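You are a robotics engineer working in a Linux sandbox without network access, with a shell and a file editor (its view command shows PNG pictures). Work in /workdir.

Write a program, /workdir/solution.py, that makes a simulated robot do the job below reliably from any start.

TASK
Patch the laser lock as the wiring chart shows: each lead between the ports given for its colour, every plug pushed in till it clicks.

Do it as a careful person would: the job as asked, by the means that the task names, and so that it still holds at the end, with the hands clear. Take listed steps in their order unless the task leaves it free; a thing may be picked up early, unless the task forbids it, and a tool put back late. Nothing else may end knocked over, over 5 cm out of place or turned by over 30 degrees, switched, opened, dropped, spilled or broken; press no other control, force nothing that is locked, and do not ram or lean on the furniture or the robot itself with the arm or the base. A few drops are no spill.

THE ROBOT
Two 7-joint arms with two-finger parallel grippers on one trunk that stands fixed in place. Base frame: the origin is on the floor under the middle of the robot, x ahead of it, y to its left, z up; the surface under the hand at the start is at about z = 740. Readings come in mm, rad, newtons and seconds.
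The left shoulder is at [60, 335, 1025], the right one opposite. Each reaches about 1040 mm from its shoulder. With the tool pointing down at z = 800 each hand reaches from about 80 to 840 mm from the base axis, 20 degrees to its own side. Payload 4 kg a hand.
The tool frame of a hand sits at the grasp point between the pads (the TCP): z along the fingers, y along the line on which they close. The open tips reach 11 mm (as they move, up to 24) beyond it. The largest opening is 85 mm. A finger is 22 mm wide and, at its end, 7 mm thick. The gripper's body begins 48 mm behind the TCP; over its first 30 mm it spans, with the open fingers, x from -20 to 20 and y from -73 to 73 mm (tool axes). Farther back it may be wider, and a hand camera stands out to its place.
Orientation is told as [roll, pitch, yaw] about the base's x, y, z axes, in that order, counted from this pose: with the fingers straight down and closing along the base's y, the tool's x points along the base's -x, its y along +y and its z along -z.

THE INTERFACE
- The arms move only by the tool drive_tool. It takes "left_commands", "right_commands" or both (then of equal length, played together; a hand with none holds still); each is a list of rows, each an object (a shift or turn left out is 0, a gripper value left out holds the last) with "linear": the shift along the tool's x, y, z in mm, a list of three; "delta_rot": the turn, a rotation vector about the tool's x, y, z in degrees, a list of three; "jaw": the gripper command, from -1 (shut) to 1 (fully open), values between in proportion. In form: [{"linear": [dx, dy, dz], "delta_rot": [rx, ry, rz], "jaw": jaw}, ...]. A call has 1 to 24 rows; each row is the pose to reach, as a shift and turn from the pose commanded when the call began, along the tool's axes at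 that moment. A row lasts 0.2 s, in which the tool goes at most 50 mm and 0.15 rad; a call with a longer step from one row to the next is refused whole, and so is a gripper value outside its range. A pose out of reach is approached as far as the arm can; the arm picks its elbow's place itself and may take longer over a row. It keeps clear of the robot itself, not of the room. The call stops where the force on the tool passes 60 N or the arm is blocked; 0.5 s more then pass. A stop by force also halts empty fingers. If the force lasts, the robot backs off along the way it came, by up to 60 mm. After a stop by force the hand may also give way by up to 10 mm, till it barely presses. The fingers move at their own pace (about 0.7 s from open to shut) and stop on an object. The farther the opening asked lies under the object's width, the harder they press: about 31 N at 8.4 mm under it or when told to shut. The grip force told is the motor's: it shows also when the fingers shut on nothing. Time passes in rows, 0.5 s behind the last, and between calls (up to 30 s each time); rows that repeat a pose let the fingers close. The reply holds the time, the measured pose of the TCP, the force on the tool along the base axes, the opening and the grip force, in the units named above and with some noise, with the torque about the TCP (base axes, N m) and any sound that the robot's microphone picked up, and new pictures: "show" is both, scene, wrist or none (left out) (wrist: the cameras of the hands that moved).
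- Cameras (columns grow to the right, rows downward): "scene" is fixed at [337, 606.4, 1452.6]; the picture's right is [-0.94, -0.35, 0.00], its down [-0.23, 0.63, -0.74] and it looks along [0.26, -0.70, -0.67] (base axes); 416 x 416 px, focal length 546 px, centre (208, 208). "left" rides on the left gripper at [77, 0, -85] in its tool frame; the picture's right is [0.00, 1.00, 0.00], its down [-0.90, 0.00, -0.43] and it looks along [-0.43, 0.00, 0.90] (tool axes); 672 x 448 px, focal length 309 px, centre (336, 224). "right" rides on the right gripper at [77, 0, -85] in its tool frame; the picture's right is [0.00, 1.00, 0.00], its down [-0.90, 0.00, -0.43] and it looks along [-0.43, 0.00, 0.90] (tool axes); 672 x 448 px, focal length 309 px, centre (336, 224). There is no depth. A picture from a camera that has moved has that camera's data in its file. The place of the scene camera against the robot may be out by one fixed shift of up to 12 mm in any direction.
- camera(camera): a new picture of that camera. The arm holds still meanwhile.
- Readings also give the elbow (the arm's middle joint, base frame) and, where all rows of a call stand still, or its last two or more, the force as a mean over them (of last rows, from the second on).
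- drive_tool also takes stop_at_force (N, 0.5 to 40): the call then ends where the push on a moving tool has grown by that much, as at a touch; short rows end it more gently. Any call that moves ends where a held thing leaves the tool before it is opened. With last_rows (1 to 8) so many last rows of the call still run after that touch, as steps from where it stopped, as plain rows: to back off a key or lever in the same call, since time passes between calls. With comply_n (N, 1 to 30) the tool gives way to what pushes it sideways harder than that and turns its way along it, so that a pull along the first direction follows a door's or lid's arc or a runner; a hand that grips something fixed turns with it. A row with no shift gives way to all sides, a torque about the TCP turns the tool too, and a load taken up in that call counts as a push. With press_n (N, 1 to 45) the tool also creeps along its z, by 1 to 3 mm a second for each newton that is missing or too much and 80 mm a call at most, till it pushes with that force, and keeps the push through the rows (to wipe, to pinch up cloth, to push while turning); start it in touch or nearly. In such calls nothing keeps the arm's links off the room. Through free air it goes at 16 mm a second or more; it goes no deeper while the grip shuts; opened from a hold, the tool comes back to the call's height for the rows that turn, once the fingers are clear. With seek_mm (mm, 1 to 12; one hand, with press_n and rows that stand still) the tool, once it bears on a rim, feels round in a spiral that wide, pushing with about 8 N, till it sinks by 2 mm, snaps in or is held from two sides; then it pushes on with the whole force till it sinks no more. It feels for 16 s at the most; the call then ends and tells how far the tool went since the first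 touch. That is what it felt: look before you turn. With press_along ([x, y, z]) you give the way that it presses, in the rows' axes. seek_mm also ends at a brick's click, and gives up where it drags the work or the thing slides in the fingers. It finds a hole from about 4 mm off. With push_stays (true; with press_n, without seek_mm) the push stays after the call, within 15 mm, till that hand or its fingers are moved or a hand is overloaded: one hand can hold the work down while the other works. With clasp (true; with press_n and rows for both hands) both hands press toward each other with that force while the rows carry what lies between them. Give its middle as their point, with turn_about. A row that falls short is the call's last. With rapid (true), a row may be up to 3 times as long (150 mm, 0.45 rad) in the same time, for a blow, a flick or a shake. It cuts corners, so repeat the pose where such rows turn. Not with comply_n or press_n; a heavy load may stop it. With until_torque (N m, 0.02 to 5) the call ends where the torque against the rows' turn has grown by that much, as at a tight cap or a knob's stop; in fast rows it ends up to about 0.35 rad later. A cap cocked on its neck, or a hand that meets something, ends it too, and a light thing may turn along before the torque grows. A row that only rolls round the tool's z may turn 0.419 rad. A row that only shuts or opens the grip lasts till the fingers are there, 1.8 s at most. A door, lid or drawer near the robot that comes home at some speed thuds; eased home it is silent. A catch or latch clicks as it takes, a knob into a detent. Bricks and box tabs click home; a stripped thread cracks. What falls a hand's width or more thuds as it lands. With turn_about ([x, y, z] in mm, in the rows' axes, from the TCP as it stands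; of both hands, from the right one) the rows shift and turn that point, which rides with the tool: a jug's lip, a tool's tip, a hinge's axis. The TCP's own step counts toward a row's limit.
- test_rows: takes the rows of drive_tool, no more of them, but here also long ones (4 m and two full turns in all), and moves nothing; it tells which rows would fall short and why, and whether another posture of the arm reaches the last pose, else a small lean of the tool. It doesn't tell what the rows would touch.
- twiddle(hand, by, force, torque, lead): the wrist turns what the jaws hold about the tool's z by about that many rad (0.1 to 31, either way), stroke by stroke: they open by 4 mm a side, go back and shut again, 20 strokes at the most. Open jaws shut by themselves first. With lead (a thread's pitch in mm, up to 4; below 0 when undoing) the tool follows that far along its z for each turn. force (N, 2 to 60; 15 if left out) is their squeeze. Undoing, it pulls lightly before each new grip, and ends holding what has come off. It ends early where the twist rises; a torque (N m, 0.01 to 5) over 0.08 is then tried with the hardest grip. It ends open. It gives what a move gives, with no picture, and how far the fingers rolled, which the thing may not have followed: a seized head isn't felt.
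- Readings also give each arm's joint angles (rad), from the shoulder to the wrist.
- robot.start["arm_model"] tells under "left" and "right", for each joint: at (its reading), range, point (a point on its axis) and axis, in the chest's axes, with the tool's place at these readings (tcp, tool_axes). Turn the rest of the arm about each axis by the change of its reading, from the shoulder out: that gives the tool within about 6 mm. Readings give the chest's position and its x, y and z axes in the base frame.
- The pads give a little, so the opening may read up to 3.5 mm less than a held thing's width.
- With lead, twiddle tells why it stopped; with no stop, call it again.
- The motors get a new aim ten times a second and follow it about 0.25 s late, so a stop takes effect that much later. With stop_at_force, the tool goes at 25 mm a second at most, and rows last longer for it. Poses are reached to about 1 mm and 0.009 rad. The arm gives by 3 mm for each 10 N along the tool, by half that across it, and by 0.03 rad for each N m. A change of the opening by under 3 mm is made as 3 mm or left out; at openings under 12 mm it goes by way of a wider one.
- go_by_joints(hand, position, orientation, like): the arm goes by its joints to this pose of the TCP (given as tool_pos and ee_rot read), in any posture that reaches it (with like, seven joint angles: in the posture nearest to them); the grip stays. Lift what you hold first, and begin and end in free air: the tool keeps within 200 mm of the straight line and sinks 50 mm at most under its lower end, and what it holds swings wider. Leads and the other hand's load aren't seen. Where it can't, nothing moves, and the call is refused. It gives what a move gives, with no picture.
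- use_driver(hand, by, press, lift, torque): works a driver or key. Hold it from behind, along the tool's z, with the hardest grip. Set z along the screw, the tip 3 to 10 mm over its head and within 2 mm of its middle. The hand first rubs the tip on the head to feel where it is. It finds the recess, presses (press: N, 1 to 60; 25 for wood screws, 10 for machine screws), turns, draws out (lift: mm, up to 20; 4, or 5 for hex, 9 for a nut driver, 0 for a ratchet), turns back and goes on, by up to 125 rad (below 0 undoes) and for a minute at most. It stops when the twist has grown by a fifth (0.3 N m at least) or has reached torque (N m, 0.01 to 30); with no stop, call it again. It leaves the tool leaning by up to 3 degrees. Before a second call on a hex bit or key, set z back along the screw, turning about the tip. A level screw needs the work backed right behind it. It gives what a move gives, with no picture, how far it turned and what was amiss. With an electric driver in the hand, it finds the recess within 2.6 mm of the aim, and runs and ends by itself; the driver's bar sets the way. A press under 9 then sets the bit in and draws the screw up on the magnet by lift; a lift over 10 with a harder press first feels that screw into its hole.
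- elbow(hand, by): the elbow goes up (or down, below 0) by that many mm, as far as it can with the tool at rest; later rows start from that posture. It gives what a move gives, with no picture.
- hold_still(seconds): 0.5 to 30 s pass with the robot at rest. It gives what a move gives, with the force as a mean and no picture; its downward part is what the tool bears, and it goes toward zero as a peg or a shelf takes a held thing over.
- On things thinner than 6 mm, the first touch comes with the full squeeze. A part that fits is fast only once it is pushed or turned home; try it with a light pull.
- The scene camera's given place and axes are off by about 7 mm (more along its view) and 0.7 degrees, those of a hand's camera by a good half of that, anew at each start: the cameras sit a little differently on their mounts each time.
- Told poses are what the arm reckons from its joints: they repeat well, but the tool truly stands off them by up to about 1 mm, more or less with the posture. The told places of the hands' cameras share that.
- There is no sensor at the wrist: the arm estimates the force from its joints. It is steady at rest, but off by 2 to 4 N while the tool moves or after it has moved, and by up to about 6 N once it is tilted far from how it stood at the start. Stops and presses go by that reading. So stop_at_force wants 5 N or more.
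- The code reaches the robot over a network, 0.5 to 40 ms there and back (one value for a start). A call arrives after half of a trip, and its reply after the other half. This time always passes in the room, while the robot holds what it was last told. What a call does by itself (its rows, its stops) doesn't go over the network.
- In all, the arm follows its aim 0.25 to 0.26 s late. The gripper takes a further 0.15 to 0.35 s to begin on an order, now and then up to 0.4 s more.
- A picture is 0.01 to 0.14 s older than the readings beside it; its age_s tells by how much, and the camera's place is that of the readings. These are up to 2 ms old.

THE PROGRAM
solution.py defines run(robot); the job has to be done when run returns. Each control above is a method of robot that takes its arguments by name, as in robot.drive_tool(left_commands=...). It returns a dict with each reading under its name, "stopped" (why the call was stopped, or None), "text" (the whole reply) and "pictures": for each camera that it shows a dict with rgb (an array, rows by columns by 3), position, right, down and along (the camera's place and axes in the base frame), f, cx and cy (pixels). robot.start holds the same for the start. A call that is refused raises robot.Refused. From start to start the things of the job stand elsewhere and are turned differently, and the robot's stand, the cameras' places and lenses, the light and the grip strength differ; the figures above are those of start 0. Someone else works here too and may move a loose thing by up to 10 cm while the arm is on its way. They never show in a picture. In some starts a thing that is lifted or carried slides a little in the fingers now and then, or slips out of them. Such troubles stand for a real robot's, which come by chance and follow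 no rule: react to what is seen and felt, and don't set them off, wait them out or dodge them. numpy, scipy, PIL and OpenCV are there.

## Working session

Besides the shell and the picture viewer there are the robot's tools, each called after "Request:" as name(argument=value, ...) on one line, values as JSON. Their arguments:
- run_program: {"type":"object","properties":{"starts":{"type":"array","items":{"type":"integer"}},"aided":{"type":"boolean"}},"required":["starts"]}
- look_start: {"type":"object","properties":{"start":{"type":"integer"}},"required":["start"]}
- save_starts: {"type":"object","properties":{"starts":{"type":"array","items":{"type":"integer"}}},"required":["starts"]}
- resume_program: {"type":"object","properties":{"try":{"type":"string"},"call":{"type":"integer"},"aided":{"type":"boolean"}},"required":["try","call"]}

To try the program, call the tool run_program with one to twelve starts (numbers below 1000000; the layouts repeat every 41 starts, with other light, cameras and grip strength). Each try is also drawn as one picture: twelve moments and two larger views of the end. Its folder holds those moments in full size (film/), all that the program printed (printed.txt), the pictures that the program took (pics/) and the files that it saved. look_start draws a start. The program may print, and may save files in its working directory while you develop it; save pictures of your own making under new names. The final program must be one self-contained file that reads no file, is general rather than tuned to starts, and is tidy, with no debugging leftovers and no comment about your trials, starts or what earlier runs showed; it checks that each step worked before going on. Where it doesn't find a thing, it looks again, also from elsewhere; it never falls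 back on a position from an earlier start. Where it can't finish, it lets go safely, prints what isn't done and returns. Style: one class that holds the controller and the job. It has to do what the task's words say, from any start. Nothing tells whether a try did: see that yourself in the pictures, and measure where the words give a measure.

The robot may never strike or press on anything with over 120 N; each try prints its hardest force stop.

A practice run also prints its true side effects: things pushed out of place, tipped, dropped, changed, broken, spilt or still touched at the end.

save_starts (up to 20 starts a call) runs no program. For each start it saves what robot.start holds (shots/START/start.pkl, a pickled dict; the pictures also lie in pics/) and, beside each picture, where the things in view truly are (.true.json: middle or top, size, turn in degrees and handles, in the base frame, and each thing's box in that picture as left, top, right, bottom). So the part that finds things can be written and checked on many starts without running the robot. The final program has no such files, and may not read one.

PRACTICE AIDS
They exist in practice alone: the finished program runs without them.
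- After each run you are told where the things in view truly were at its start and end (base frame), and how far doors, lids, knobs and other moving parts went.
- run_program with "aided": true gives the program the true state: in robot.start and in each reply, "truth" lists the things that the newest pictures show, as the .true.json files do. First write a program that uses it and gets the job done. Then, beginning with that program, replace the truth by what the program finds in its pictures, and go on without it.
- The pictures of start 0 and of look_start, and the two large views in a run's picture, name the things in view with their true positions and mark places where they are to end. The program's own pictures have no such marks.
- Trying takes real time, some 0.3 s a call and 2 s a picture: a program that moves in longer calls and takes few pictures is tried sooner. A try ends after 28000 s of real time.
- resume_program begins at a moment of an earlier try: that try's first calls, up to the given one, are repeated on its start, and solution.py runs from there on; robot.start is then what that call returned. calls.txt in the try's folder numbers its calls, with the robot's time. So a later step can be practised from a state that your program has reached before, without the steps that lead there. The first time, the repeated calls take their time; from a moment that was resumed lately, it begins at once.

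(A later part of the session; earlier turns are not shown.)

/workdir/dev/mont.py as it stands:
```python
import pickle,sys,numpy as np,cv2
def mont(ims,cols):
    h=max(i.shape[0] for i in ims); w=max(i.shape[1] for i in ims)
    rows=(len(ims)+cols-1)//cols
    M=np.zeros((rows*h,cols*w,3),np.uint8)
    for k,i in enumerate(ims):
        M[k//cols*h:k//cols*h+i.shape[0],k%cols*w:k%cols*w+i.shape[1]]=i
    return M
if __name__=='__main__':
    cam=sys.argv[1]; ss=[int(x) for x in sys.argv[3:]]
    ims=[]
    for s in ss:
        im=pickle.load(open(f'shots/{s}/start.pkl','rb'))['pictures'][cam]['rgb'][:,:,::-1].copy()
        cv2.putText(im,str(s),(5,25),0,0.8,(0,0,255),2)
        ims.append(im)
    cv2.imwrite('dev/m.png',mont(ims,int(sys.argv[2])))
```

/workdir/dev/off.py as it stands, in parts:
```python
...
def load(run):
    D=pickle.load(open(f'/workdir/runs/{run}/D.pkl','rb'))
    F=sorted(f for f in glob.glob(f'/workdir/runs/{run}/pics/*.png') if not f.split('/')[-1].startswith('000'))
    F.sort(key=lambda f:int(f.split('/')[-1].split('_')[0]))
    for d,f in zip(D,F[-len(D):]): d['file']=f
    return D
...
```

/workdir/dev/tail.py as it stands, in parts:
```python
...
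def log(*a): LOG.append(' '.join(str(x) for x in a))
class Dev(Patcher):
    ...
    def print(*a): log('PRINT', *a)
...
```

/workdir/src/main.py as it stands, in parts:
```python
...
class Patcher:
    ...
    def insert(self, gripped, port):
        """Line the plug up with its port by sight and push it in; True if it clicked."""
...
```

```bash
cd /workdir; sed -n 420,800p src/main.py
```

```text
        if not scores.size or scores.max() < least - 0.11:
            break
        i, j = np.unravel_index(scores.argmax(), scores.shape)
        plug = fit_plug([view], make_plug(colour, centres[i, j], frame(yaws[j])), (5, 5, 0.7, 15, 2))
        if plug.score > least and all(np.linalg.norm(plug.centre - p.centre) > 11 for p in plugs):
            plugs.append(plug)
        scores[np.linalg.norm(places - places[i], axis=1) < 11] = 0
        scores[np.linalg.norm(places - places[i] + 14 * directions[j], axis=1) < 8] = 0
    return sorted(plugs, key=lambda p: -p.score)


def obstacles(view, plug):
    """The mask of all cords and plugs in the view but this plug and the nearest stretch of its cord."""
    mask = np.maximum(view.masks[plug.colour], view.metal)
    body = [(plug.centre + along * plug.axes[:, 0], PLUG_RADIUS + 2.5) for along in (PIN_TIP, BOOT_REAR)]
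    lead = body + [(place, 5.0) for place, _ in trace_cord(view, plug)]
    for (start, _), (end, radius) in zip(lead, lead[1:]):
        ends = project(view, np.array([start, end])).round().astype(int).tolist()
        cv2.line(mask, *ends, 0, int(np.clip(2 * radius * view.f / ((end - view.origin) @ view.axes[:, 2]), 1, 99)))
    return np.maximum(view.foreign[plug.colour], mask) * view.sight


def clutter(view, mask, place, yaw):
    """The share of each strip beside a place on the table (at the offsets STRIPS) that a mask covers."""
    spots = np.stack(np.broadcast_arrays(np.arange(-15.0, 16.0, 2), STRIPS[:, None], 0), -1)
    return sample(mask, project(view, np.r_[place[:2], TABLE + PLUG_RADIUS] + spots @ frame(yaw).T)).mean(1)


def plug_clutter(view, mask, plug):
    return clutter(view, mask, plug.centre + GRIP_PLACE * plug.axes[:, 0], heading(plug.axes))


def plausible(view, plug):
    """Whether a plug shows clearly, or else dimly but with a cord behind it."""
    return plug.score > 0.85 or (plug.score > 0.5 and len(trace_cord(view, plug)) > 2)


def nose_covered(view, plug):
    """Whether a cord of another colour lies across the plug's front, so that lifting the plug would scoop it up."""
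    nose = np.array([(t, v, 0) for t in np.arange(BOOT_FRONT, PIN_TIP + 3) for v in (-4, 0, 4)])
    return sample(view.foreign[plug.colour], project(view, plug.centre + nose @ plug.axes.T)).mean() > 0.08


def trace_cord(view, plug):
    """Places along a plug's cord, 10 mm apart, each with the heading that leads back to the plug."""
    place, yaw, path = np.r_[(plug.centre + PLUG_REAR * plug.axes[:, 0])[:2], TABLE + 3], heading(plug.axes), []
    evidence = np.maximum(cv2.blur(view.masks[plug.colour], (3, 3)), 0.4 * view.foreign[plug.colour]) * view.sight
    turns = np.arange(-36.0, 37.0, 3)
    while len(path) < 14:
        ways = np.array([frame(yaw + turn)[:, 0] for turn in turns])
        fit = sample(evidence, project(view, place - ways[:, None] * np.arange(6.0, 19.0, 2)[:, None])).mean(1)
        best = np.argmax(fit - 0.002 * np.abs(turns))
        if fit[best] < 0.3:
            break
        place, yaw = place - 10 * ways[best], yaw + turns[best]
        path.append((place, yaw))
    return path


# ---------------------------------------------------------------------------------------- the job

class Patcher:
    """Drives the two arms through the job."""

    def __init__(self, robot):
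        self.robot = robot
        self.now = robot.start
        self.hand = None
        self.commanded = {}
        self.mounts = {hand: np.zeros(6) for hand in SIDE}
        self.panels = {}
        self.wiring = {}
        self.filled = set()
        self.doubtful = set()
        self.tried = []
        self.tugged = []
        self.prepared = False

    # ------------------------------------------------------------------ moving

    @property
    def tcp(self):
        return np.array(self.now[f"{self.hand}_tool_pos"], float)

    @property
    def tool(self):
        return Rotation.from_euler("xyz", self.now[f"{self.hand}_ee_rot"]).as_matrix() @ TOOL_DOWN

    @property
    def force(self):
        return np.array(self.now.get(f"{self.hand}_mean force", self.now[f"{self.hand}_contact_force"]), float)

    @property
    def width(self):
        return self.now[f"{self.hand}_width"]

    @property
    def panel(self):
        return self.panels[self.hand]

    def drive(self, shift=(0, 0, 0), turn=(0, 0, 0), opening=None, step=40.0, rest=0, **options):
        """Shift (base axes) and turn (tool axes) the working hand, then rest; False if it was stopped."""
        tcp, tool = self.commanded[self.hand]
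        linear, turn = tool.T @ shift, np.asarray(turn, float)
        count = int(max(1, min(np.ceil(np.linalg.norm(shift) / step), 24 - rest), np.ceil(np.linalg.norm(turn) / 8)))
        jaw = {} if opening is None else {"jaw": float(np.clip(2 * opening / FULL_OPENING - 1, -1, 1))}
        rows = [{"linear": (linear * share).tolist(), "delta_rot": (turn * share).tolist(), **jaw}
                for share in np.minimum(np.arange(1, count + rest + 1) / count, 1)]
        self.now = self.robot.drive_tool(**{f"{self.hand}_commands": rows}, **options)
        self.commanded[self.hand] = tcp + shift, tool @ Rotation.from_rotvec(turn, degrees=True).as_matrix()
        if self.now["stopped"]:
            self.trust_readings()
        return not self.now["stopped"]

    def trust_readings(self, share=1.0):
        """Draw the pose that is taken as commanded toward the measured one."""
        tcp, tool = self.commanded.get(self.hand, (self.tcp, self.tool))
        turn = Rotation.from_rotvec(share * turn_between(tool, self.tool), degrees=True)
        self.commanded[self.hand] = tcp + share * (self.tcp - tcp), tool @ turn.as_matrix()

    def move(self, tcp, tool=None, within=3.0, **options):
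        """Take the working hand to a pose in a straight line; False if it did not get there."""
        tool = self.commanded[self.hand][1] if tool is None else tool
        for _ in range(3):
            old_tcp, old_tool = self.commanded[self.hand]
            turn = turn_between(old_tool, tool)
            share = min(1.0, 150 / max(np.linalg.norm(turn), 1e-6))
            if not self.drive(share * (tcp - old_tcp), share * turn, **options):
                return False
            miss, twist = np.linalg.norm(tcp - self.tcp), np.linalg.norm(turn_between(self.tool, tool))
            arrived = miss < 3 and twist < 2
            self.trust_readings(0.3 if arrived else 1.0)
            if arrived and miss < within:
                break
        return arrived

    def reach(self, tcp, tool=None, **options):
        if not self.move(tcp, tool, **options):
            raise Setback("the hand did not get where it was sent")

    def set_opening(self, opening):
        self.drive(opening=opening, rest=2)

    def rise(self):
        """Lift the hand straight up till it is above everything on the table."""
        if self.tcp[2] < TRAVEL_HEIGHT - 5:
            self.move(np.r_[self.tcp[:2], TRAVEL_HEIGHT], step=25)

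    def travel(self, tcp, tool, opening=OPENING):
        """Take the empty hand to a pose above the table's things and let it settle there."""
        self.rise()
        self.reach(np.r_[tcp[:2], max(tcp[2], TRAVEL_HEIGHT)], tool, opening=opening, rest=2)
        if tcp[2] < TRAVEL_HEIGHT:
            self.reach(tcp, tool, step=25, rest=2)

    def park(self):
        """Take the working hand to its own side, high up and with the elbow out."""
        self.rise()
        place = [450.0, 400.0 * SIDE[self.hand], TABLE + 290]
        try:
            self.now = self.robot.go_by_joints(hand=self.hand, position=place, orientation=[0, 0, 0], like=ELBOW_OUT)
            self.trust_readings()
        except self.robot.Refused:
            self.move(np.array(place), tool_frame())

    def use(self, hand):
        if self.hand not in (None, hand):
            self.park()
        self.hand = hand

    # ------------------------------------------------------------------ looking

    def solids(self):
        """The lock's parts and the seated plugs, as boxes in the panel's frame that stand on the table."""
        sides = [PORT_PITCH * (4.5 - port) for port in self.filled]
        return np.array([*LOCK_PARTS, *((-38, 0, y - 7, y + 7, PORT_HEIGHT + 7) for y in sides)], float)

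    def look(self):
        """A picture from the working hand, with what the fingers and the lock hide marked as out of sight."""
        view = make_view(self.robot.camera(camera=self.hand)["pictures"][self.hand], self.mounts[self.hand])
        for side in (1, -1):
            finger = (FINGER_OUTLINE + [0, (self.width - OPENING) / 2, 0]) * [1, side, 1]
            hide(view, self.tcp + finger @ self.tool.T)
        if self.hand in self.panels:
            for index, (x0, x1, y0, y1, top) in enumerate(self.solids()):
                bottom = 0 if index < len(LOCK_PARTS) else PORT_HEIGHT - 7
                box = np.array([(x, y, z) for x in (x0, x1) for y in (y0, y1) for z in (bottom, top)])
                hide(view, np.r_[self.panel[:2], TABLE] + box @ frame(self.panel[3]).T)
        return view

    def before_panel(self, distance, y, height):
        """The place at this y of the base and this height that is so far in front of the ports."""
        x, middle, _, yaw = self.panel
        return np.array([x - distance - (y - middle) * np.tan(np.radians(yaw)), y, TABLE + height])

    def find_panel(self):
        """The panel as a single picture shows it, or None if its ports show from nowhere."""
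        height = self.panel[2] if self.prepared else TABLE + PORT_HEIGHT
        self.rise()
        for x, y, z in ((400, 0, 240), (420, -90, 220), (420, 90, 220), (470, 0, 200), (370, 0, 280)):
            if self.move(np.array([x, y, TABLE + z]), tool_frame(0, 35), opening=FULL_OPENING, rest=3):
                panel = find_port_row(self.look(), height, self.plugged)
                if panel is not None:
                    return panel
        return None

    def ports_shown(self, view):
        """How many ports show, open or plugged, where they are expected."""
        return len(match_holes(view, self.panel, 4.0)[0]) + plugs_shown(view, self.panel, self.plugged)

    def follow_panel(self):
        """Find the lock again, since it can slide or be moved."""
        panel = self.find_panel()
        if panel is not None and np.linalg.norm(port_places(panel) - port_places(self.panel), axis=1).max() > 3:
            shift = panel - self.panel
            self.panels = {hand: old + shift for hand, old in self.panels.items()}

    def calibrate(self, panel):
        """Measure the panel as the working hand finds it, and how that hand's camera sits on its mount."""
        self.panels[self.hand] = panel
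        y, views = np.clip(panel[1] + 60 * SIDE[self.hand], -80, 80), []
        for distance, height, yaw, tilt in ((110, 160, 0, 35), (70, 90, 28, 22), (70, 90, -28, 22),
                                            (60, 65, 0, GRIP_TILT), (40, 150, 0, 5)):
            if self.move(self.before_panel(distance, y, height), tool_frame(yaw, tilt), opening=FULL_OPENING, rest=4,
                         **({"stop_at_force": 15} if views else {})):
                views.append(self.look())
        panel, mount, counts = adjust(views, panel, np.zeros(6))
        if sum(count >= 3 for count in counts) < 4:
            raise Setback("the ports did not show well enough to measure them")
        self.panels[self.hand], self.mounts[self.hand] = panel, mount

    def read_chart(self):
        for distance, offset, height in ((30, 0, 260), (0, 60, 240), (0, -60, 240), (70, 0, 230), (-40, 0, 270)):
            place = self.before_panel(distance, np.clip(self.panel[1] + offset, -90, 90), height)
            self.move(place, tool_frame(0, 65), opening=FULL_OPENING, rest=3)
            self.wiring = read_wiring(self.look(), self.panel) or {}
            if self.wiring:
                return
        raise Setback("the wiring chart could not be read")

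    @property
    def wired(self):
        """The colour that the chart gives for each port."""
        return {port: colour for colour, pair in self.wiring.items() for port in pair}

    @property
    def plugged(self):
        return {port: self.wired[port] for port in self.filled}

    def open_ports(self, colour):
        return [port for port in self.wiring[colour] if port not in self.filled]

    def add_plugs(self, plugs, view, **options):
        """Add the wanted plugs that a view shows to a list that does not have them yet."""
        for colour in filter(self.open_ports, self.wiring):
            for plug in find_plugs(view, colour, **options):
                if all(np.linalg.norm(p.centre - plug.centre) > 11 for p in plugs if p.colour == colour):
                    plug.clutter = plug_clutter(view, obstacles(view, plug), plug)[UNDER_FINGERS].mean()
                    plugs.append(plug)

    def survey(self):
        """The loose plugs that are still wanted, looking from one place after another till a promising one shows."""
        views, plugs = [], []
        for distance, offset in LOOKOUTS:
            if offset:
                self.use("left" if offset > 0 else "right")
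            try:
                self.travel(self.before_panel(distance, self.panel[1] + offset, 270), tool_frame())
            except Setback:
                continue
            views.append(self.look())
            self.add_plugs(plugs, views[-1])
            if any(self.failures(plug) < (len(TACTICS) if plug.score > 0.75 else 1) for plug in plugs):
                return plugs
        # A plug may lie half hidden under cords.
        for view in views:
            self.add_plugs(plugs, view, least=0.5)
        return plugs

    # ------------------------------------------------------------------ planning

    def clearance(self, tcp, tool):
        """How far the gripper in this pose keeps from the lock and the seated plugs."""
        points = (tcp + GRIPPER_HULL @ tool.T - np.r_[self.panel[:2], TABLE]) @ frame(self.panel[3])
        boxes = self.solids()[:, None]
        gaps = np.stack([np.maximum(boxes[..., 0] - points[:, 0], points[:, 0] - boxes[..., 1]),
                         np.maximum(boxes[..., 2] - points[:, 1], points[:, 1] - boxes[..., 3]),
                         points[:, 2] - boxes[..., 4]])
        return float(np.linalg.norm(np.maximum(gaps, 0), axis=0).min())

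    def grip_pose(self, plug):
        """The pose in which the pads stand either side of the boot, their tips just above the table.

        Close to the lock the hand leans back further and stands a little askew.
        """
        yaw = heading(plug.axes)
        for tilt, skew in ((GRIP_TILT, 0), (18, 0), (18, -12 * np.sign(yaw))):
            tool = tool_frame(yaw + skew, tilt)
            tcp = plug.centre + GRIP_PLACE * frame(yaw)[:, 0] - tool @ [1.0, 0.0, 19.5]
            tcp[2] = TABLE + 0.6 - (tool @ [PAD_HALF, 0, FINGER_TIP])[2]
            if self.clearance(tcp, tool) > 4:
                break
        return tcp, tool

    def failures(self, plug):
        """How many tries at a plug in this place have come to nothing."""
        return sum(p.colour == plug.colour and np.linalg.norm(p.centre - plug.centre) < 20 for p in self.tried)

    def overhang(self, port, place):
        """How surely (0 to 1) the cord that hangs from this port lies over this place."""
        x, y, _ = (place - port_places(self.panel)[port]) @ frame(self.panel[3])
        return np.clip((25 - abs(y)) / 12, 0, 1) if -190 < x < 0 else 0.0

    def strain(self, hand, tcp, tool):
        """How awkward a pose is for an arm: 0 when it is easy, over 1 when it is about out of reach."""
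        wrist = tcp - 250 * tool[:, 2] - np.array([60, 335 * SIDE[hand], 1025])
        stretch = np.linalg.norm(wrist)
        twist = SIDE[hand] * (np.degrees(np.arctan2(wrist[1], wrist[0])) - heading(tool @ TOOL_DOWN))
        return max(0.0, (290 - stretch) / 40, (stretch - 640) / 70, (twist - 20) / 35, (-twist - 130) / 40)

    def choose(self, plugs):
        """The plug to take next, its port and the hand for it."""
        options = []
        places = port_places(self.panel)
        for plug in plugs:
            ports = sorted(self.open_ports(plug.colour))
            others = [p for p in plugs if p is not plug]
            partner = max((p for p in others if p.colour == plug.colour), key=lambda p: p.score, default=None)
            tcp, tool = self.grip_pose(plug)
            cost = 8 * plug.clutter + 8 * (1 - plug.score) + 2 * self.failures(plug) + 0.5 * len(ports)
            if partner is None or len(ports) == 1:
                port = min(ports, key=lambda k: np.linalg.norm(places[k] - plug.centre))
            else:
                # The left plug takes the left port, and goes first unless it would cross its partner.
                side = 1 if plug.centre[1] > partner.centre[1] else -1
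                port = ports[0] if side > 0 else ports[1]
                cost += float(side * (places[port][1] - partner.centre[1]) < 30)
            cost += 5 * sum(self.overhang(port, other.centre) for other in others)
            for hand in SIDE:
                strain = max(self.strain(hand, tcp, tool),
                             self.strain(hand, places[port] + [-32, 0, 20], tool_frame(0, GRIP_TILT)))
                options.append((cost + 6 * strain ** 2 + 0.4 * (hand != self.hand) - SIDE[hand] * plug.centre[1] / 300,
                                plug, port, hand))
        return min(options, key=lambda option: option[0])[1:]

    def choose_pinch(self, view, mask, plug):
        """The pose for pinching a lead at its plug's front or on its cord, clear of others and not tried before."""
        options = []
        front = plug.centre + 8 * plug.axes[:, 0], heading(plug.axes)
        for index, (place, yaw) in enumerate([front, *trace_cord(view, plug)]):
            yaw, play = (yaw + 90) % 180 - 90, 7.0 if index else 3.0
            cover = clutter(view, mask, place, yaw)
            cost = (0.005 * index + 0.02 * sum(self.overhang(port, place) for port in self.filled)
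                    + 0.1 * sum(np.linalg.norm((place - old)[:2]) < 15 for old in self.tugged))
            for aside, skew in play * np.array([(0, 0), (1, 0), (-1, 0), (0, 3.5), (0, -3.5)]):
                tcp, tool = np.r_[(place + aside * frame(yaw)[:, 1])[:2], TABLE + FINGER_TIP], tool_frame(yaw + skew)
                if self.clearance(tcp, tool) > 5:
                    options.append((cost + cover[np.abs(STRIPS - aside) < 20].mean() + 0.001 * abs(aside)
                                    + 0.0005 * abs(skew) + self.strain(self.hand, tcp, tool) ** 2, tcp, tool))
        if not options:
            raise Setback(f"the {plug.colour} lead can't be reached")
        return min(options, key=lambda option: option[0])[1:]

    def choose_pull(self, view, mask, plug, tcp, tool):
        """The pose to take a pinching hand to from this one, so that the plug comes to lie in the open."""
        axes, options = frame(self.panel[3]), []
        for back, aside, swing in product((0, 30, 60, 90), (-40, -20, 0, 20, 40), (-40, -20, 0, 20, 40)):
            shift = axes @ [-back, aside, 0]
            halfway, there = (make_plug(plug.colour, tcp + share * shift + frame(share * swing) @ (plug.centre - tcp),
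                                        frame(share * swing) @ plug.axes) for share in (0.5, 1))
            pose, way = (tcp + shift, frame(swing) @ tool), np.linalg.norm(there.centre - plug.centre)
            cost = (4 * plug_clutter(view, mask, there)[np.abs(STRIPS) < 27].mean()
                    + plug_clutter(view, mask, halfway)[np.abs(STRIPS) < 8].mean()
                    + 0.002 * (way + np.linalg.norm(shift)) + 0.003 * abs(heading(there.axes))
                    + max(0, 16 - self.clearance(*self.grip_pose(there))) / 10 + self.strain(self.hand, *pose) ** 2
                    + 2 * (way < 25)
                    + 5 * (self.clearance(*pose) < 5 or (pose[0] - self.panel[:3]) @ axes[:, 0] < -250))
            options.append((cost, pose))
        return min(options, key=lambda option: option[0])[1]

    # ------------------------------------------------------------------ handling a plug
```

```bash
cd /workdir; sed -n 800,1160p src/main.py
```

```text
    # ------------------------------------------------------------------ handling a plug

    def sight_plug(self, plug, tcp, tool):
        """Look at a plug from this pose, or else from beside it; the plug as it now shows, and the view."""
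        for aside in (0, 90, -90):
            self.travel(tcp + aside * tool[:, 1], tool, opening=0)
            view = self.look()
            near = [p for p in find_plugs(view, plug.colour) if np.linalg.norm(p.centre - plug.centre) < 20]
            seen = near[0] if near else fit_plug([view], plug, (3, 3, 0.7, 8, 2))
            if plausible(view, seen):
                return seen, view
        raise Setback(f"the {plug.colour} plug is not where it was seen")

    def hover(self, plug, port, cover):
        """Bring the open fingers just over a plug; they come down shut and part the cords that hang over it.

        They rather come down on the side of the plug's port, so that its lead does not get wound round those cords.
        """
        tcp, tool = self.grip_pose(plug)
        tcp = tcp + (plug.centre[2] - TABLE + PLUG_RADIUS + 1.5) * UP
        offsets = [v for v in range(-26, 27, 2) if self.clearance(tcp + v * tool[:, 1], tool) > 2]
        if 0 not in offsets:
            raise Setback(f"there is no room for the fingers at the {plug.colour} plug")
        toward = (port_places(self.panel)[port] - tcp) @ frame(self.panel[3])[:, 1]
        offset = min(offsets, key=lambda v: (cover[np.abs(STRIPS - v) < 11].mean()
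                                             + 0.002 * abs(v) + 0.03 * (v * toward < 0)))
        landing = tcp + (offset * tool[:, 1] if offset else 4 * UP)
        self.travel(np.r_[landing[:2], TRAVEL_HEIGHT], tool, opening=0)
        if not self.move(landing, tool, stop_at_force=7):
            if self.tcp[2] > landing[2] + 10:
                raise Setback(f"something is in the way over the {plug.colour} plug")
            self.drive(3 * UP)
        if offset:
            self.reach(np.r_[tcp[:2], self.tcp[2]], tool, stop_at_force=7)
        if cover[UNDER_FINGERS].mean() > 0.05:
            self.set_opening(OPENING + 14)
        self.drive(opening=OPENING, rest=3)

    def comb(self, plug, view, mask):
        """Set the open fingers down where there is room before a plug, and slide them back to part it from others."""
        tcp, tool = self.grip_pose(plug)
        yaw = heading(plug.axes)
        shifts = [t * frame(yaw)[:, 0] for t in range(0, 49, 4)]
        shifts = [shift for shift in shifts if self.clearance(tcp + shift, tool) > 2]
        if not shifts:
            raise Setback(f"there is no room for the fingers at the {plug.colour} plug")
        boot = plug.centre + GRIP_PLACE * plug.axes[:, 0]
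        landing = tcp + UP + min(shifts, key=lambda shift: (clutter(view, mask, boot + shift, yaw)[UNDER_FINGERS].mean()
                                                            + 0.0007 * np.linalg.norm(shift)))
        self.travel(np.r_[landing[:2], TRAVEL_HEIGHT], tool)
        if not self.move(landing, tool, stop_at_force=7):
            if self.tcp[2] > landing[2] + 5:
                raise Setback(f"something lies under the fingers before the {plug.colour} plug")
            self.drive(2 * UP)
        self.reach(np.r_[tcp[:2], self.tcp[2]], tool, stop_at_force=7)
        self.set_opening(OPENING + 14)
        self.drive(opening=OPENING, rest=3)

    def pick(self, plug, port, combing):
        """Take a plug by its boot and lift it; the plug as it was gripped, in the tool's frame."""
        ahead = np.r_[(plug.centre + 25 * plug.axes[:, 0])[:2], TRAVEL_HEIGHT]
        plug, above = self.sight_plug(plug, ahead, tool_frame(heading(plug.axes)))
        if combing:
            self.comb(plug, above, obstacles(above, plug))
        else:
            self.hover(plug, port, plug_clutter(above, obstacles(above, plug), plug))
        close = self.look()
        nearly = fit_plug([close], plug, (3, 3, 1, 8, 3))
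        if nearly.score < 0.5:
            raise Setback(f"the {plug.colour} plug is no longer where it was")
        # Both views together tell how high the plug lies, unless the fingers have moved it in between.
        along, across, _ = (nearly.centre - plug.centre) @ plug.axes
        unmoved = -3 < along < 6 and abs(across) < 2 and abs(turn_between(plug.axes, nearly.axes)[2]) < 3
        plug = fit_plug([above, close], nearly, (3, 3, 1.5, 5, 6)) if unmoved else nearly
        tcp, tool = self.grip_pose(plug)
        if np.linalg.norm((tcp - self.tcp)[:2]) > 2:
            self.reach(np.r_[tcp[:2], self.tcp[2]], tool, stop_at_force=7)
        self.move(tcp, tool, step=4, rest=1, stop_at_force=7)
        if self.tcp[2] > tcp[2] + 4.5:
            raise Setback(f"something lies under the fingers at the {plug.colour} plug")
        self.set_opening(0)
        if not 11.0 < self.width < 14.5:
            raise Setback(f"the fingers did not close on the {plug.colour} plug alone")
        self.tried.pop()
        gripped = make_plug(plug.colour, self.tool.T @ (plug.centre - self.tcp) * [1, 0, 1],
                            self.tool.T @ frame(heading(self.tool @ TOOL_DOWN), elevation(plug.axes)))
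        if nose_covered(above, plug):
            self.carry(self.tcp + 2 * UP - 30 * plug.axes[:, 0] * [1, 1, 0], self.tool)
        self.carry(self.tcp + 25 * UP, self.tool, rest=2)
        return gripped

    def tug(self, plug):
        """Draw a plug that can't be taken where it lies out into the open."""
        plug, view = self.sight_plug(plug, np.r_[plug.centre[:2], TABLE + 230], tool_frame())
        mask = obstacles(view, plug)
        tcp, tool = self.choose_pinch(view, mask, plug)
        self.tugged.append(tcp)
        self.travel(np.r_[tcp[:2], TRAVEL_HEIGHT], tool)
        self.move(tcp + 16 * UP, tool, stop_at_force=7)
        if self.tcp[2] < tcp[2] + 19:
            self.move(tcp - 2 * UP, tool, step=2, stop_at_force=5)
        if self.tcp[2] > tcp[2] + 5:
            raise Setback(f"something lies under the fingers at the {plug.colour} lead")
        self.set_opening(0)
        if self.width < 1.0:
            raise Setback(f"the fingers missed the {plug.colour} lead")
        self.drive(6 * UP, rest=2)
        if not self.move(*self.choose_pull(view, mask, plug, self.tcp, tool), stop_at_force=7):
            raise Setback(f"the {plug.colour} lead is caught")
        self.release()

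    def measure_held(self, gripped, view):
        """How a plug that was gripped so sits in the fingers now, in the tool's frame."""
        tcp, tool = self.tcp, self.tool
        plug = make_plug(gripped.colour, tcp + tool @ gripped.centre, tool @ gripped.axes)
        plug = fit_plug([view], plug, (3, 2, 0.35, 0.4, 8))
        if self.width < 10 or plug.score < 0.4:
            raise Setback(f"the {plug.colour} plug slipped in the fingers")
        return make_plug(plug.colour, tool.T @ (plug.centre - tcp), tool.T @ plug.axes, plug.score)

    def carry(self, tcp, tool, **options):
        """Move with a plug in the hand, stopping if its cord snags."""
        if not self.move(tcp, tool, stop_at_force=10, **options) or np.linalg.norm(self.force) > 12:
            raise Setback("the plug could not be carried on")

    def aim(self, held, tip):
        """The pose that holds the plug square to the panel with its pin's tip at this place."""
        axes = frame(self.panel[3])
        tool = axes @ held.axes.T
        return tip - PIN_TIP * axes[:, 0] - tool @ held.centre, tool

    def bring(self, gripped, port):
        """Carry the plug over the other leads to the front of its port."""
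        held = self.measure_held(gripped, self.look())
        inward = frame(self.panel[3])[:, 0]
        place = port_places(self.panel)[port]
        tcp, tool = self.aim(held, place - 28 * inward)
        height = tcp[2] + CARRY_HEIGHT - place[2]
        retreat = max(0.0, (self.tcp - tcp) @ inward)
        self.carry(np.r_[self.tcp[:2], height], self.tool)
        if retreat > 5:
            self.carry(self.tcp - (retreat + 5) * inward, self.tool)
        self.carry(np.r_[tcp[:2], height], tool)
        self.carry(tcp, tool, rest=3)

    def insert(self, gripped, port):
        """Line the plug up with its port by sight and push it in; True if it clicked."""
        axes = frame(self.panel[3])
        view = self.look()
        held = self.measure_held(gripped, view)
        ports, pixels = match_holes(view, self.panel, 4.0)
        place = port_places(self.panel)[port]
        if port in ports:
            # The hole lies on its line of sight, as near as can be to where it was expected.
            place = on_plane(view, pixels[ports.index(port)], place, UP - 0.3 * axes[:, 0])
        elif self.ports_shown(view) < 2:
            raise Setback(f"{PORT_NAMES[port]} does not show where it was")
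        idle = self.force
        for left, up in ((0, 0), (0, 2.5), (0, -2.5), (2.5, 0), (-2.5, 0)):
            tcp, tool = self.aim(held, place + axes @ [-5, left, up])
            if self.clearance(tcp + 13 * axes[:, 0], tool) < 0.5:
                raise Setback(f"the {held.colour} plug sits badly in the fingers")
            self.carry(tcp, tool, within=0.8, rest=2)
            if (idle - self.force) @ axes[:, 0] > 5:
                break
            outcome = self.push(feel_rim=True)
            if outcome == "click":
                return True
            before, held = held, self.measure_held(gripped, self.look())
            if np.linalg.norm(turn_between(before.axes, held.axes)) > 10:
                break
            if outcome == "short":
                return False
        raise Setback(f"the {held.colour} plug did not find its way into {PORT_NAMES[port]}")

    def clicked(self):
        return "snap" in str(self.now.get("heard", ""))

    def push(self, feel_rim):
        """Push toward the panel step by step, giving way to the sides, then take the load off the arm.

        Tells "click", "rim" if the pin stands on the port's rim or slides off it, or else "short".
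        """
        axes = frame(self.panel[3])
        start, idle, step, touch, outcome = self.tcp, self.force, 6 * axes[:, 0], None, "short"
        for _ in range(18):
            went_on = self.drive(step, step=2, rest=2)
            (depth, *drift), (load, *sideways) = (self.tcp - start) @ axes, (idle - self.force) @ axes
            if touch is None and load > 4:
                touch = depth, load
            stands = touch and load > touch[1] + 10 and depth - touch[0] < 0.06 * (load - touch[1])
            if self.clicked():
                outcome = "click"
            elif feel_rim and (stands or np.linalg.norm(drift) > 5):
                outcome = "rim"
            if outcome != "short" or depth > 17 or load > HARDEST_PUSH or not went_on:
                break
            step = axes @ np.r_[3.0, -0.1 * np.array(sideways)]
        self.drive(self.tcp - self.commanded[self.hand][0] + 0.5 * axes[:, 0], step=5, rest=2)
        return "click" if self.clicked() else outcome

    def pinch_behind(self, port, gap, height):
        """Shut the fingers behind the boot of a plug that stands out of its port by this gap; True if they hold."""
        tcp = port_places(self.panel)[port] + frame(self.panel[3]) @ [BEHIND_BOOT - gap - 3, 0, height]
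        self.travel(np.r_[tcp[:2], TRAVEL_HEIGHT], tool_frame(self.panel[3]))
        if not self.move(tcp, rest=1, stop_at_force=7) and self.tcp[2] > tcp[2] + 6:
            raise Setback(f"something is in the way before {PORT_NAMES[port]}")
        self.set_opening(0)
        return self.width > 1.5

    def withstands_pull(self):
        return not self.drive(-15 * frame(self.panel[3])[:, 0], stop_at_force=8)

    def reseat(self, port, gap):
        """Push a plug that is not home in its port on from behind its boot, or else draw it away from the panel."""
        self.filled.discard(port)
        self.doubtful.add(port)
        if gap < 7 and self.pinch_behind(port, gap, 15):
            if self.push(feel_rim=False) == "click" or (gap < 2 and self.withstands_pull()):
                self.filled.add(port)
                self.release()
                return
        elif not self.pinch_behind(port, min(gap, 8), 0):
            # The plug has sunk below its port, so its cord is on the table.
            self.doubtful.discard(port)
            if self.pinch_behind(port, 8, FINGER_TIP - PORT_HEIGHT):
                self.drive(8 * UP)
        self.let_go()

    def release(self):
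        """Open the fingers and lift them clear; a cord that hangs on them is eased off before it can drag the lock."""
        self.set_opening(OPENING)
        self.rise()
        if np.linalg.norm(self.force) > 6.5:
            self.drive(-25 * UP)
            self.set_opening(FULL_OPENING)
            for shift in ((0, 0, 70), (-80, 0, 0), (0, 0, 40)):
                self.drive(np.array(shift, float), rest=2, stop_at_force=7)

    def let_go(self):
        """Lay down what the hand holds, or just open it, and lift it clear."""
        if 1.5 < self.width < OPENING - 4 and self.tcp[2] > TABLE + 30:
            self.move(np.minimum(self.tcp, self.before_panel(100, self.tcp[1], 400)), stop_at_force=15)
            self.move(np.r_[self.tcp[:2], TABLE + FINGER_TIP + 5], step=10, stop_at_force=6)
        self.release()

    # ------------------------------------------------------------------ the whole job

    def seat_gap(self, view, port):
        """How far the plug in a port stands out from home, or None if no plug of its colour shows there."""
        axes = frame(self.panel[3])
        home = port_places(self.panel)[port] - KNURL_FRONT * axes[:, 0]
        plug = fit_plug([view], make_plug(self.wired[port], home - 3 * axes[:, 0], axes), (8, 2, 0.1, 5, 2))
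        gap, aside, _ = (home - plug.centre) @ axes
        return gap if plug.score > 0.35 and abs(aside) < 8 and gap < 20 else None

    def inspect(self, ports):
        """Look whether these ports have their plugs, and see to those that have not clicked home; True if all have."""
        middle = port_places(self.panel)[ports, 1].mean()
        self.travel(self.before_panel(25, middle, 150), tool_frame(), opening=FULL_OPENING)
        view = self.look()
        holes = match_holes(view, self.panel, 3.0)[0]
        if self.ports_shown(view) < 3:
            raise Setback("the ports do not show where they were")
        for port in ports:
            gap = self.seat_gap(view, port)
            if gap is None:
                self.doubtful.discard(port)
                # Only an open hole proves a port empty; a plug that clicked may be hidden by a cord.
                if port in holes:
                    self.filled.discard(port)
            elif gap > 4 or port not in self.filled:
                self.reseat(port, gap)
                return False
        return self.filled.issuperset(ports)

    def inspect_all(self):
        ports = sorted(self.wired)
        return all([self.inspect(ports[:4]), self.inspect(ports[4:])])

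    def patch_one(self):
        """Put one more plug into its port, or else make one easier to take."""
        plugs = self.survey()
        if all(self.failures(plug) >= len(TACTICS) for plug in plugs):
            # Nothing is left to try here, but a missing plug may be sitting in its port.
            self.tried.clear()
            self.inspect_all()
            return
        plug, port, hand = self.choose(plugs)
        self.use(hand)
        tactic = TACTICS[self.failures(plug) % len(TACTICS)]
        self.tried.append(plug)
        if (tactic == "tug" and plug.clutter > 0.02) or self.clearance(*self.grip_pose(plug)) < 3:
            self.tug(plug)
            return
        gripped = self.pick(plug, port, combing=tactic == "comb")
        self.bring(gripped, port)
        self.doubtful.add(port)
        if self.insert(gripped, port):
            self.filled.add(port)
        self.release()

    def prepare(self):
        """Find the lock, read the chart and calibrate both hands."""
        self.use("right")
        panel = self.find_panel()
        if panel is None:
            raise Setback("the lock's ports were not found")
        self.panels[self.hand] = panel
        if not self.wiring:
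            self.read_chart()
        for hand in ("right", "left"):
            self.use(hand)
            self.calibrate(self.panels["right"])
        self.prepared = True

    def advance(self):
        """Take the next step of the job; True once all plugs are seen to be home."""
        if self.prepared:
            self.follow_panel()
        else:
            self.prepare()
        self.doubtful -= self.filled
        if self.doubtful:
            self.inspect([min(self.doubtful)])
        elif len(self.filled) < len(self.wired):
            self.patch_one()
        else:
            return self.inspect_all()
        return False

    def report_undone(self):
        missing = [f"the {colour} plug is not home in {PORT_NAMES[port]}"
                   for port, colour in sorted(self.wired.items()) if port not in self.filled]
        if not self.wiring:
            missing = ["no lead is patched"]
        print("Not done: " + "; ".join(missing or ["the plugs were not all seen to be home"]) + ".")

    def run(self):
        for hand in SIDE:
            self.hand = hand
            self.trust_readings()
            self.park()
        for _ in range(ROUNDS):
            try:
                if self.advance():
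                    break
            except (Setback, self.robot.Refused) as setback:
                print(f"Trying again: {setback}.")
                self.let_go()
        else:
            self.report_undone()
        self.park()


def run(robot):
    Patcher(robot).run()
```

```bash
cd /workdir; ls; ls dev; cat dev/tail.py | head -150; ls -d */ | head -80
```

```text
__pycache__
dev
pics
runs
shots
solution.py
src
start0
B.sh
S.sh
ba0.pkl
ba0.py
base.py
build.sh
cal.pkl
col.py
crop.py
ed.py
f1.py
h1.py
h2.py
h3.py
h4.py
h5.py
h6.py
held.pkl
kin.py
lay.py
m.png
m1.png
m2.png
mm.py
mont.py
nb.py
nb2.py
off.py
q.py
r0.py
resume.py
rows.pkl
s1.py
s2.py
s3.py
showD.py
stress.py
sum.py
summ.py
t1.py
t10.py
t11.py
t12.py
t13.py
t14.py
t2.py
t3.py
t4.py
t5.py
t6.py
t7.py
t8.py
t9.py
tail.py


# ===== development wrapper (not part of the final program) =====
import pickle, traceback
np.set_printoptions(suppress=True, precision=1, linewidth=200)
LOG = []
def log(*a): LOG.append(' '.join(str(x) for x in a))
class Dev(Patcher):
    truth = []
    def __init__(s, robot):
        super().__init__(robot); s.D = []; s.depth = 0; s.calls = 0
        for name in ('drive_tool', 'camera', 'go_by_joints', 'elbow', 'hold_still'):
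            def wrap(f, name=name):
                def g(**kw):
                    s.calls += 1
                    o = f(**kw)
                    if 'truth' in o and name == 'camera': s.truth = o['truth']
                    if name == 'camera': s.lastpic = o['pictures'][kw['camera']]
                    else:
                        h = s.hand
                        ex = [l for l in o['text'].split('\n') if not l.startswith(('left', 'right', 'chest', 'time'))]
                        log(f"      #{s.calls} {name[:5]} {h[0]} t{o['time_s']} p{o[h+'_tool_pos']} r{np.degrees(o[h+'_ee_rot'])} F{np.array(o.get(h+'_mean force',o[h+'_contact_force']))} w{o[h+'_width']} q{np.array(o[h+'_joint angles'])}", *ex)
                    return o
                return g
            setattr(s, '_' + name, wrap(getattr(robot, name)))
        s.robot = SimpleNamespace(start=robot.start, Refused=robot.Refused, test_rows=robot.test_rows, **{n: getattr(s, '_' + n) for n in ('drive_tool', 'camera', 'go_by_joints', 'elbow', 'hold_still')})
    def look(s):
        v = super().look()
        import sys
        log(f'      #{s.calls} LOOK {sys._getframe(1).f_code.co_name}')
        s.D.append(dict(call=s.calls, tag=sys._getframe(1).f_code.co_name, hand=s.hand, pic={k: x for k, x in s.lastpic.items() if k != 'rgb'}, truth=s.truth, tool=(s.tcp, s.tool), width=s.width, mount=s.mounts[s.hand].copy(), panel=s.panels.get(s.hand), filled=set(s.filled)))
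        return v
    def err(s, colour, c, A):
        T = [t for t in s.truth if t['name'] == colour + ' plug']
        if not T: return ''
        t = min(T, key=lambda t: np.linalg.norm(c - t['centre']))
        return f"| truth {t['centre']} yaw {t['yaw']+90} tilt {t['tilt']} err {c - t['centre']}"
    def desc(s, p): return f"{p.colour} {p.centre} yaw {heading(p.axes):.0f} pitch {elevation(p.axes):.1f} score {p.score:.2f} {getattr(p,'clutter',0):.3f} {s.err(p.colour, p.centre, p.axes)}"
    def calibrate(s, *a):
        super().calibrate(*a); m = s.mounts[s.hand]
        ch = [t for t in s.truth if 'chassis' in t['name']]
        log('CAL', s.hand, s.panel, m[:3], np.degrees(m[3:]), *([s.panel[:3] - np.r_[np.array(ch[0]['centre'][:2]) - 66 * frame(ch[0]['yaw'] + 90)[:2, 0], 782]] if ch else []))
    def survey(s, *a):
        P = super().survey(*a)
        for p in P: log('   seen', s.desc(p))
        return P
    def choose(s, *a):
        o = super().choose(*a); log('CHOOSE', s.desc(o[0]), *o[1:], f'#{s.calls}'); return o
    def measure_held(s, held, view):
        o = super().measure_held(held, view)
        log('  HELD', o.centre, f'tilt {elevation(TOOL_DOWN @ o.axes):.1f}', 'prior', held.centre, s.desc(make_plug(o.colour, s.tcp + s.tool @ o.centre, s.tool @ o.axes, o.score))); return o
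    def tug(s, *a):
        log('  TUG'); return super().tug(*a)
    def comb(s, *a):
        log('  PINCHCOMB'); return super().comb(*a)
    def follow_panel(s):
        old = s.panel.copy(); super().follow_panel()
        if np.abs(s.panel - old).max() > 0: log('  FOLLOW', s.panel - old)
    def find_panel(s):
        c = len(s.D); o = super().find_panel()
        if s.prepared: log('  f' .upper() + (f'{len(s.D)-c}/{np.linalg.norm(port_places(o) - port_places(s.panel), axis=1).max():.1f}' if o is not None else 'NONE'))
        return o
    def pinch_behind(s, *a):
        o = super().pinch_behind(*a); log(f'  PINCH{s.width:.0f}'); return o
    def seat_gap(s, view, port):
        o = super().seat_gap(view, port); log('  G' + str(port) + ':' + ('None' if o is None else f'{o:.1f}')); return o
    def reseat(s, *a):
        log('  PRESS'); return super().reseat(*a)
    def read_chart(s):
        super().read_chart(); log('  WIRING', 'ok' if s.wiring == {"yellow": [1, 4], "blue": [2, 3], "green": [5, 7], "red": [6, 8]} else s.wiring)
    def push(s, *a, **k):
        log('  PUSH'); o = super().push(*a, **k); log('  PUSHED', o); return o
def run(robot):
    global print
    real = print
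    def print(*a): log('PRINT', *a)
    d = Dev(robot)
    try: d.run()
    except Exception: log('EXC', traceback.format_exc()); real(traceback.format_exc()[-400:])
    finally:
        open('log.txt', 'w').write('\n'.join(LOG) + '\n'); pickle.dump(d.D, open('D.pkl', 'wb'))
        real(len(d.filled), 'filled; t', d.now['time_s'], '; notes', sum(l.startswith('PRINT') for l in LOG))
__pycache__/
dev/
pics/
runs/
shots/
src/
start0/
```

```bash
cd /workdir; ls runs | tail -5; ls runs/040; ls runs/040/* | head -40; cat dev/off.py; cat dev/f1.py; grep -n -B3 -A1 "FNONE" runs/040/*146*/log.txt | cut -c1-200 | head -60
```

```text
040_start109
040_start110
040_start111
040_start138
040_start146
import sys,pickle,glob,json
sys.path.insert(0,'/workdir/src'); sys.path.insert(0,'/workdir/dev')
from main import *
from mont import mont
np.set_printoptions(suppress=True,precision=1,linewidth=200)
def load(run):
    D=pickle.load(open(f'/workdir/runs/{run}/D.pkl','rb'))
    F=sorted(f for f in glob.glob(f'/workdir/runs/{run}/pics/*.png') if not f.split('/')[-1].startswith('000'))
    F.sort(key=lambda f:int(f.split('/')[-1].split('_')[0]))
    for d,f in zip(D,F[-len(D):]): d['file']=f
    return D
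def viewof(d):
    p=dict(d['pic']); p['rgb']=cv2.imread(d['file'])[:,:,::-1].copy()
    v=make_view(p,d['mount'])
    P=Patcher.__new__(Patcher); P.hand=d['hand']; P.filled=d['filled']; P.panels={} if d['panel'] is None else {d['hand']:d['panel']}; P.mounts={d['hand']:d['mount']}
    P.now={d['hand']+'_tool_pos':d['tool'][0],d['hand']+'_ee_rot':Rotation.from_matrix(d['tool'][1]@TOOL_DOWN).as_euler('xyz'),d['hand']+'_width':d['width']}
    P.robot=SimpleNamespace(camera=lambda camera:{'pictures':{camera:p}})
    return P.look(),P
def overlay(v,plug,z=5,size=(70,120)):
    size=np.array(size); corner=np.round(project(v,plug.centre-8*plug.axes[:,0])-size/2).astype(int)
    im=cv2.getRectSubPix(v.rgb[:,:,::-1].copy(),tuple(size),tuple(corner+(size-1)/2))
    cov=coverage(v,plug.colour,corner,size); dr=draw_plug(v,plug.centre,plug.axes,corner,size)
    up=lambda a:cv2.resize(a,None,fx=z,fy=z,interpolation=cv2.INTER_CUBIC)
    a=up(im); b=up((np.dstack([cov]*3)*255).astype(np.uint8))
    cs,_=cv2.findContours((up(dr)>.5).astype(np.uint8),cv2.RETR_LIST,cv2.CHAIN_APPROX_NONE)
    for x in(a,b): cv2.drawContours(x,cs,-1,(255,0,255),1)
    return np.hstack([a,b])[::-1,::-1].copy()
import glob,re,sys,numpy as np
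rows=[]
for r in sys.argv[1:]:
  for f in sorted(glob.glob(f'/workdir/runs/{r}_*/log.txt')):
    L=open(f).read().split('\n'); H=[]; P=None; first=False
    for l in L:
        if l.startswith('CHOOSE'): H=[]; first=True; port=l.split()[-3]; hand=l.split()[-2]
        m=re.match(r'  HELD \[(.*?)\] tilt (\S+)',l)
        if m: H.append([*map(float,m[1].split()),float(m[2])])
        if l.strip()=='PUSH': P=[]
        m=re.search(r'p\[(.*?)\] r\[(.*?)\] F\[(.*?)\]',l)
        if m and P is not None: P.append([*map(float,m[1].split(',')),*map(float,m[2].split()),*map(float,m[3].split())])
        if 'PUSHED' in l:
            if first and len(H)==2:
                P=np.array(P); rows.append([-P[:,6].min(),H[0][3],H[1][3],H[1][3]-H[0][3],H[1][0]-H[0][0],H[1][2]-H[0][2],H[1][2],int(port),hand=='left','click' in l, int(f.split('start')[1].split('/')[0])])
            first=False; P=None
R=np.array(rows,float); names='F t1 t2 dt dx dz z2 port left click'.split()
print(len(R),'mean F',R[:,0].mean().round(1),'sd',R[:,0].std().round(1),'max',R[:,0].max(),'clicks',R[:,9].sum())
for i,n in enumerate(names[1:-1],1): print(n,'mean %.1f sd %.1f corr %.2f'%(R[:,i].mean(),R[:,i].std(),np.corrcoef(R[:,0],R[:,i])[0,1]))
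print({int(s):(R[R[:,10]==s,0].mean().round(1)) for s in set(R[:,10])})ls: cannot access 'runs/040': No such file or directory
ls: cannot access 'runs/040/*': No such file or directory
grep: runs/040/*146*/log.txt: No such file or directory
```

```bash
cd /workdir; grep -n "FNONE" runs/040_start146/log.txt | head; grep -ho "  F[0-9N][^ ]*" runs/039_*/log.txt runs/040_*/log.txt runs/032_*/log.txt | sed 's,/.*,,' | sort | uniq -c
cat > /tmp/fn.py <<'E'
import sys; sys.path.insert(0,'/workdir/dev')
from off import *
D=load('040_start146')
L=open('/workdir/runs/040_start146/log.txt').read().split('\n')
import re
for i,l in enumerate(L):
    if 'FNONE' in l:
        calls=[int(re.search(r'#(\d+)',x)[1]) for x in L[i-14:i] if 'LOOK find_panel' in x][-5:]
        print(calls)
        ims=[]
        for d in D:
            if d['call'] in calls:
                ims.append(cv2.imread(d['file'])); print(d['hand'],d['filled'],d['panel'])
        while len(ims)<6: ims.append(ims[0]*0)
        cv2.imwrite('/tmp/a.png',np.vstack([np.hstack(ims[:2]),np.hstack(ims[2:4]),np.hstack(ims[4:6])]))
        break
E
python3 /tmp/fn.py
```

```text
324:  FNONE
477:  FNONE
566:  FNONE
653:  FNONE
    328   F1
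     14   F2
     10   F3
      1   F5
      4   FNONE
[209, 211, 213, 215, 217]
right {3} [ 508.7 -110.8  782.3   -1.2]
right {3} [ 508.7 -110.8  782.3   -1.2]
right {3} [ 508.7 -110.8  782.3   -1.2]
right {3} [ 508.7 -110.8  782.3   -1.2]
right {3} [ 508.7 -110.8  782.3   -1.2]
```

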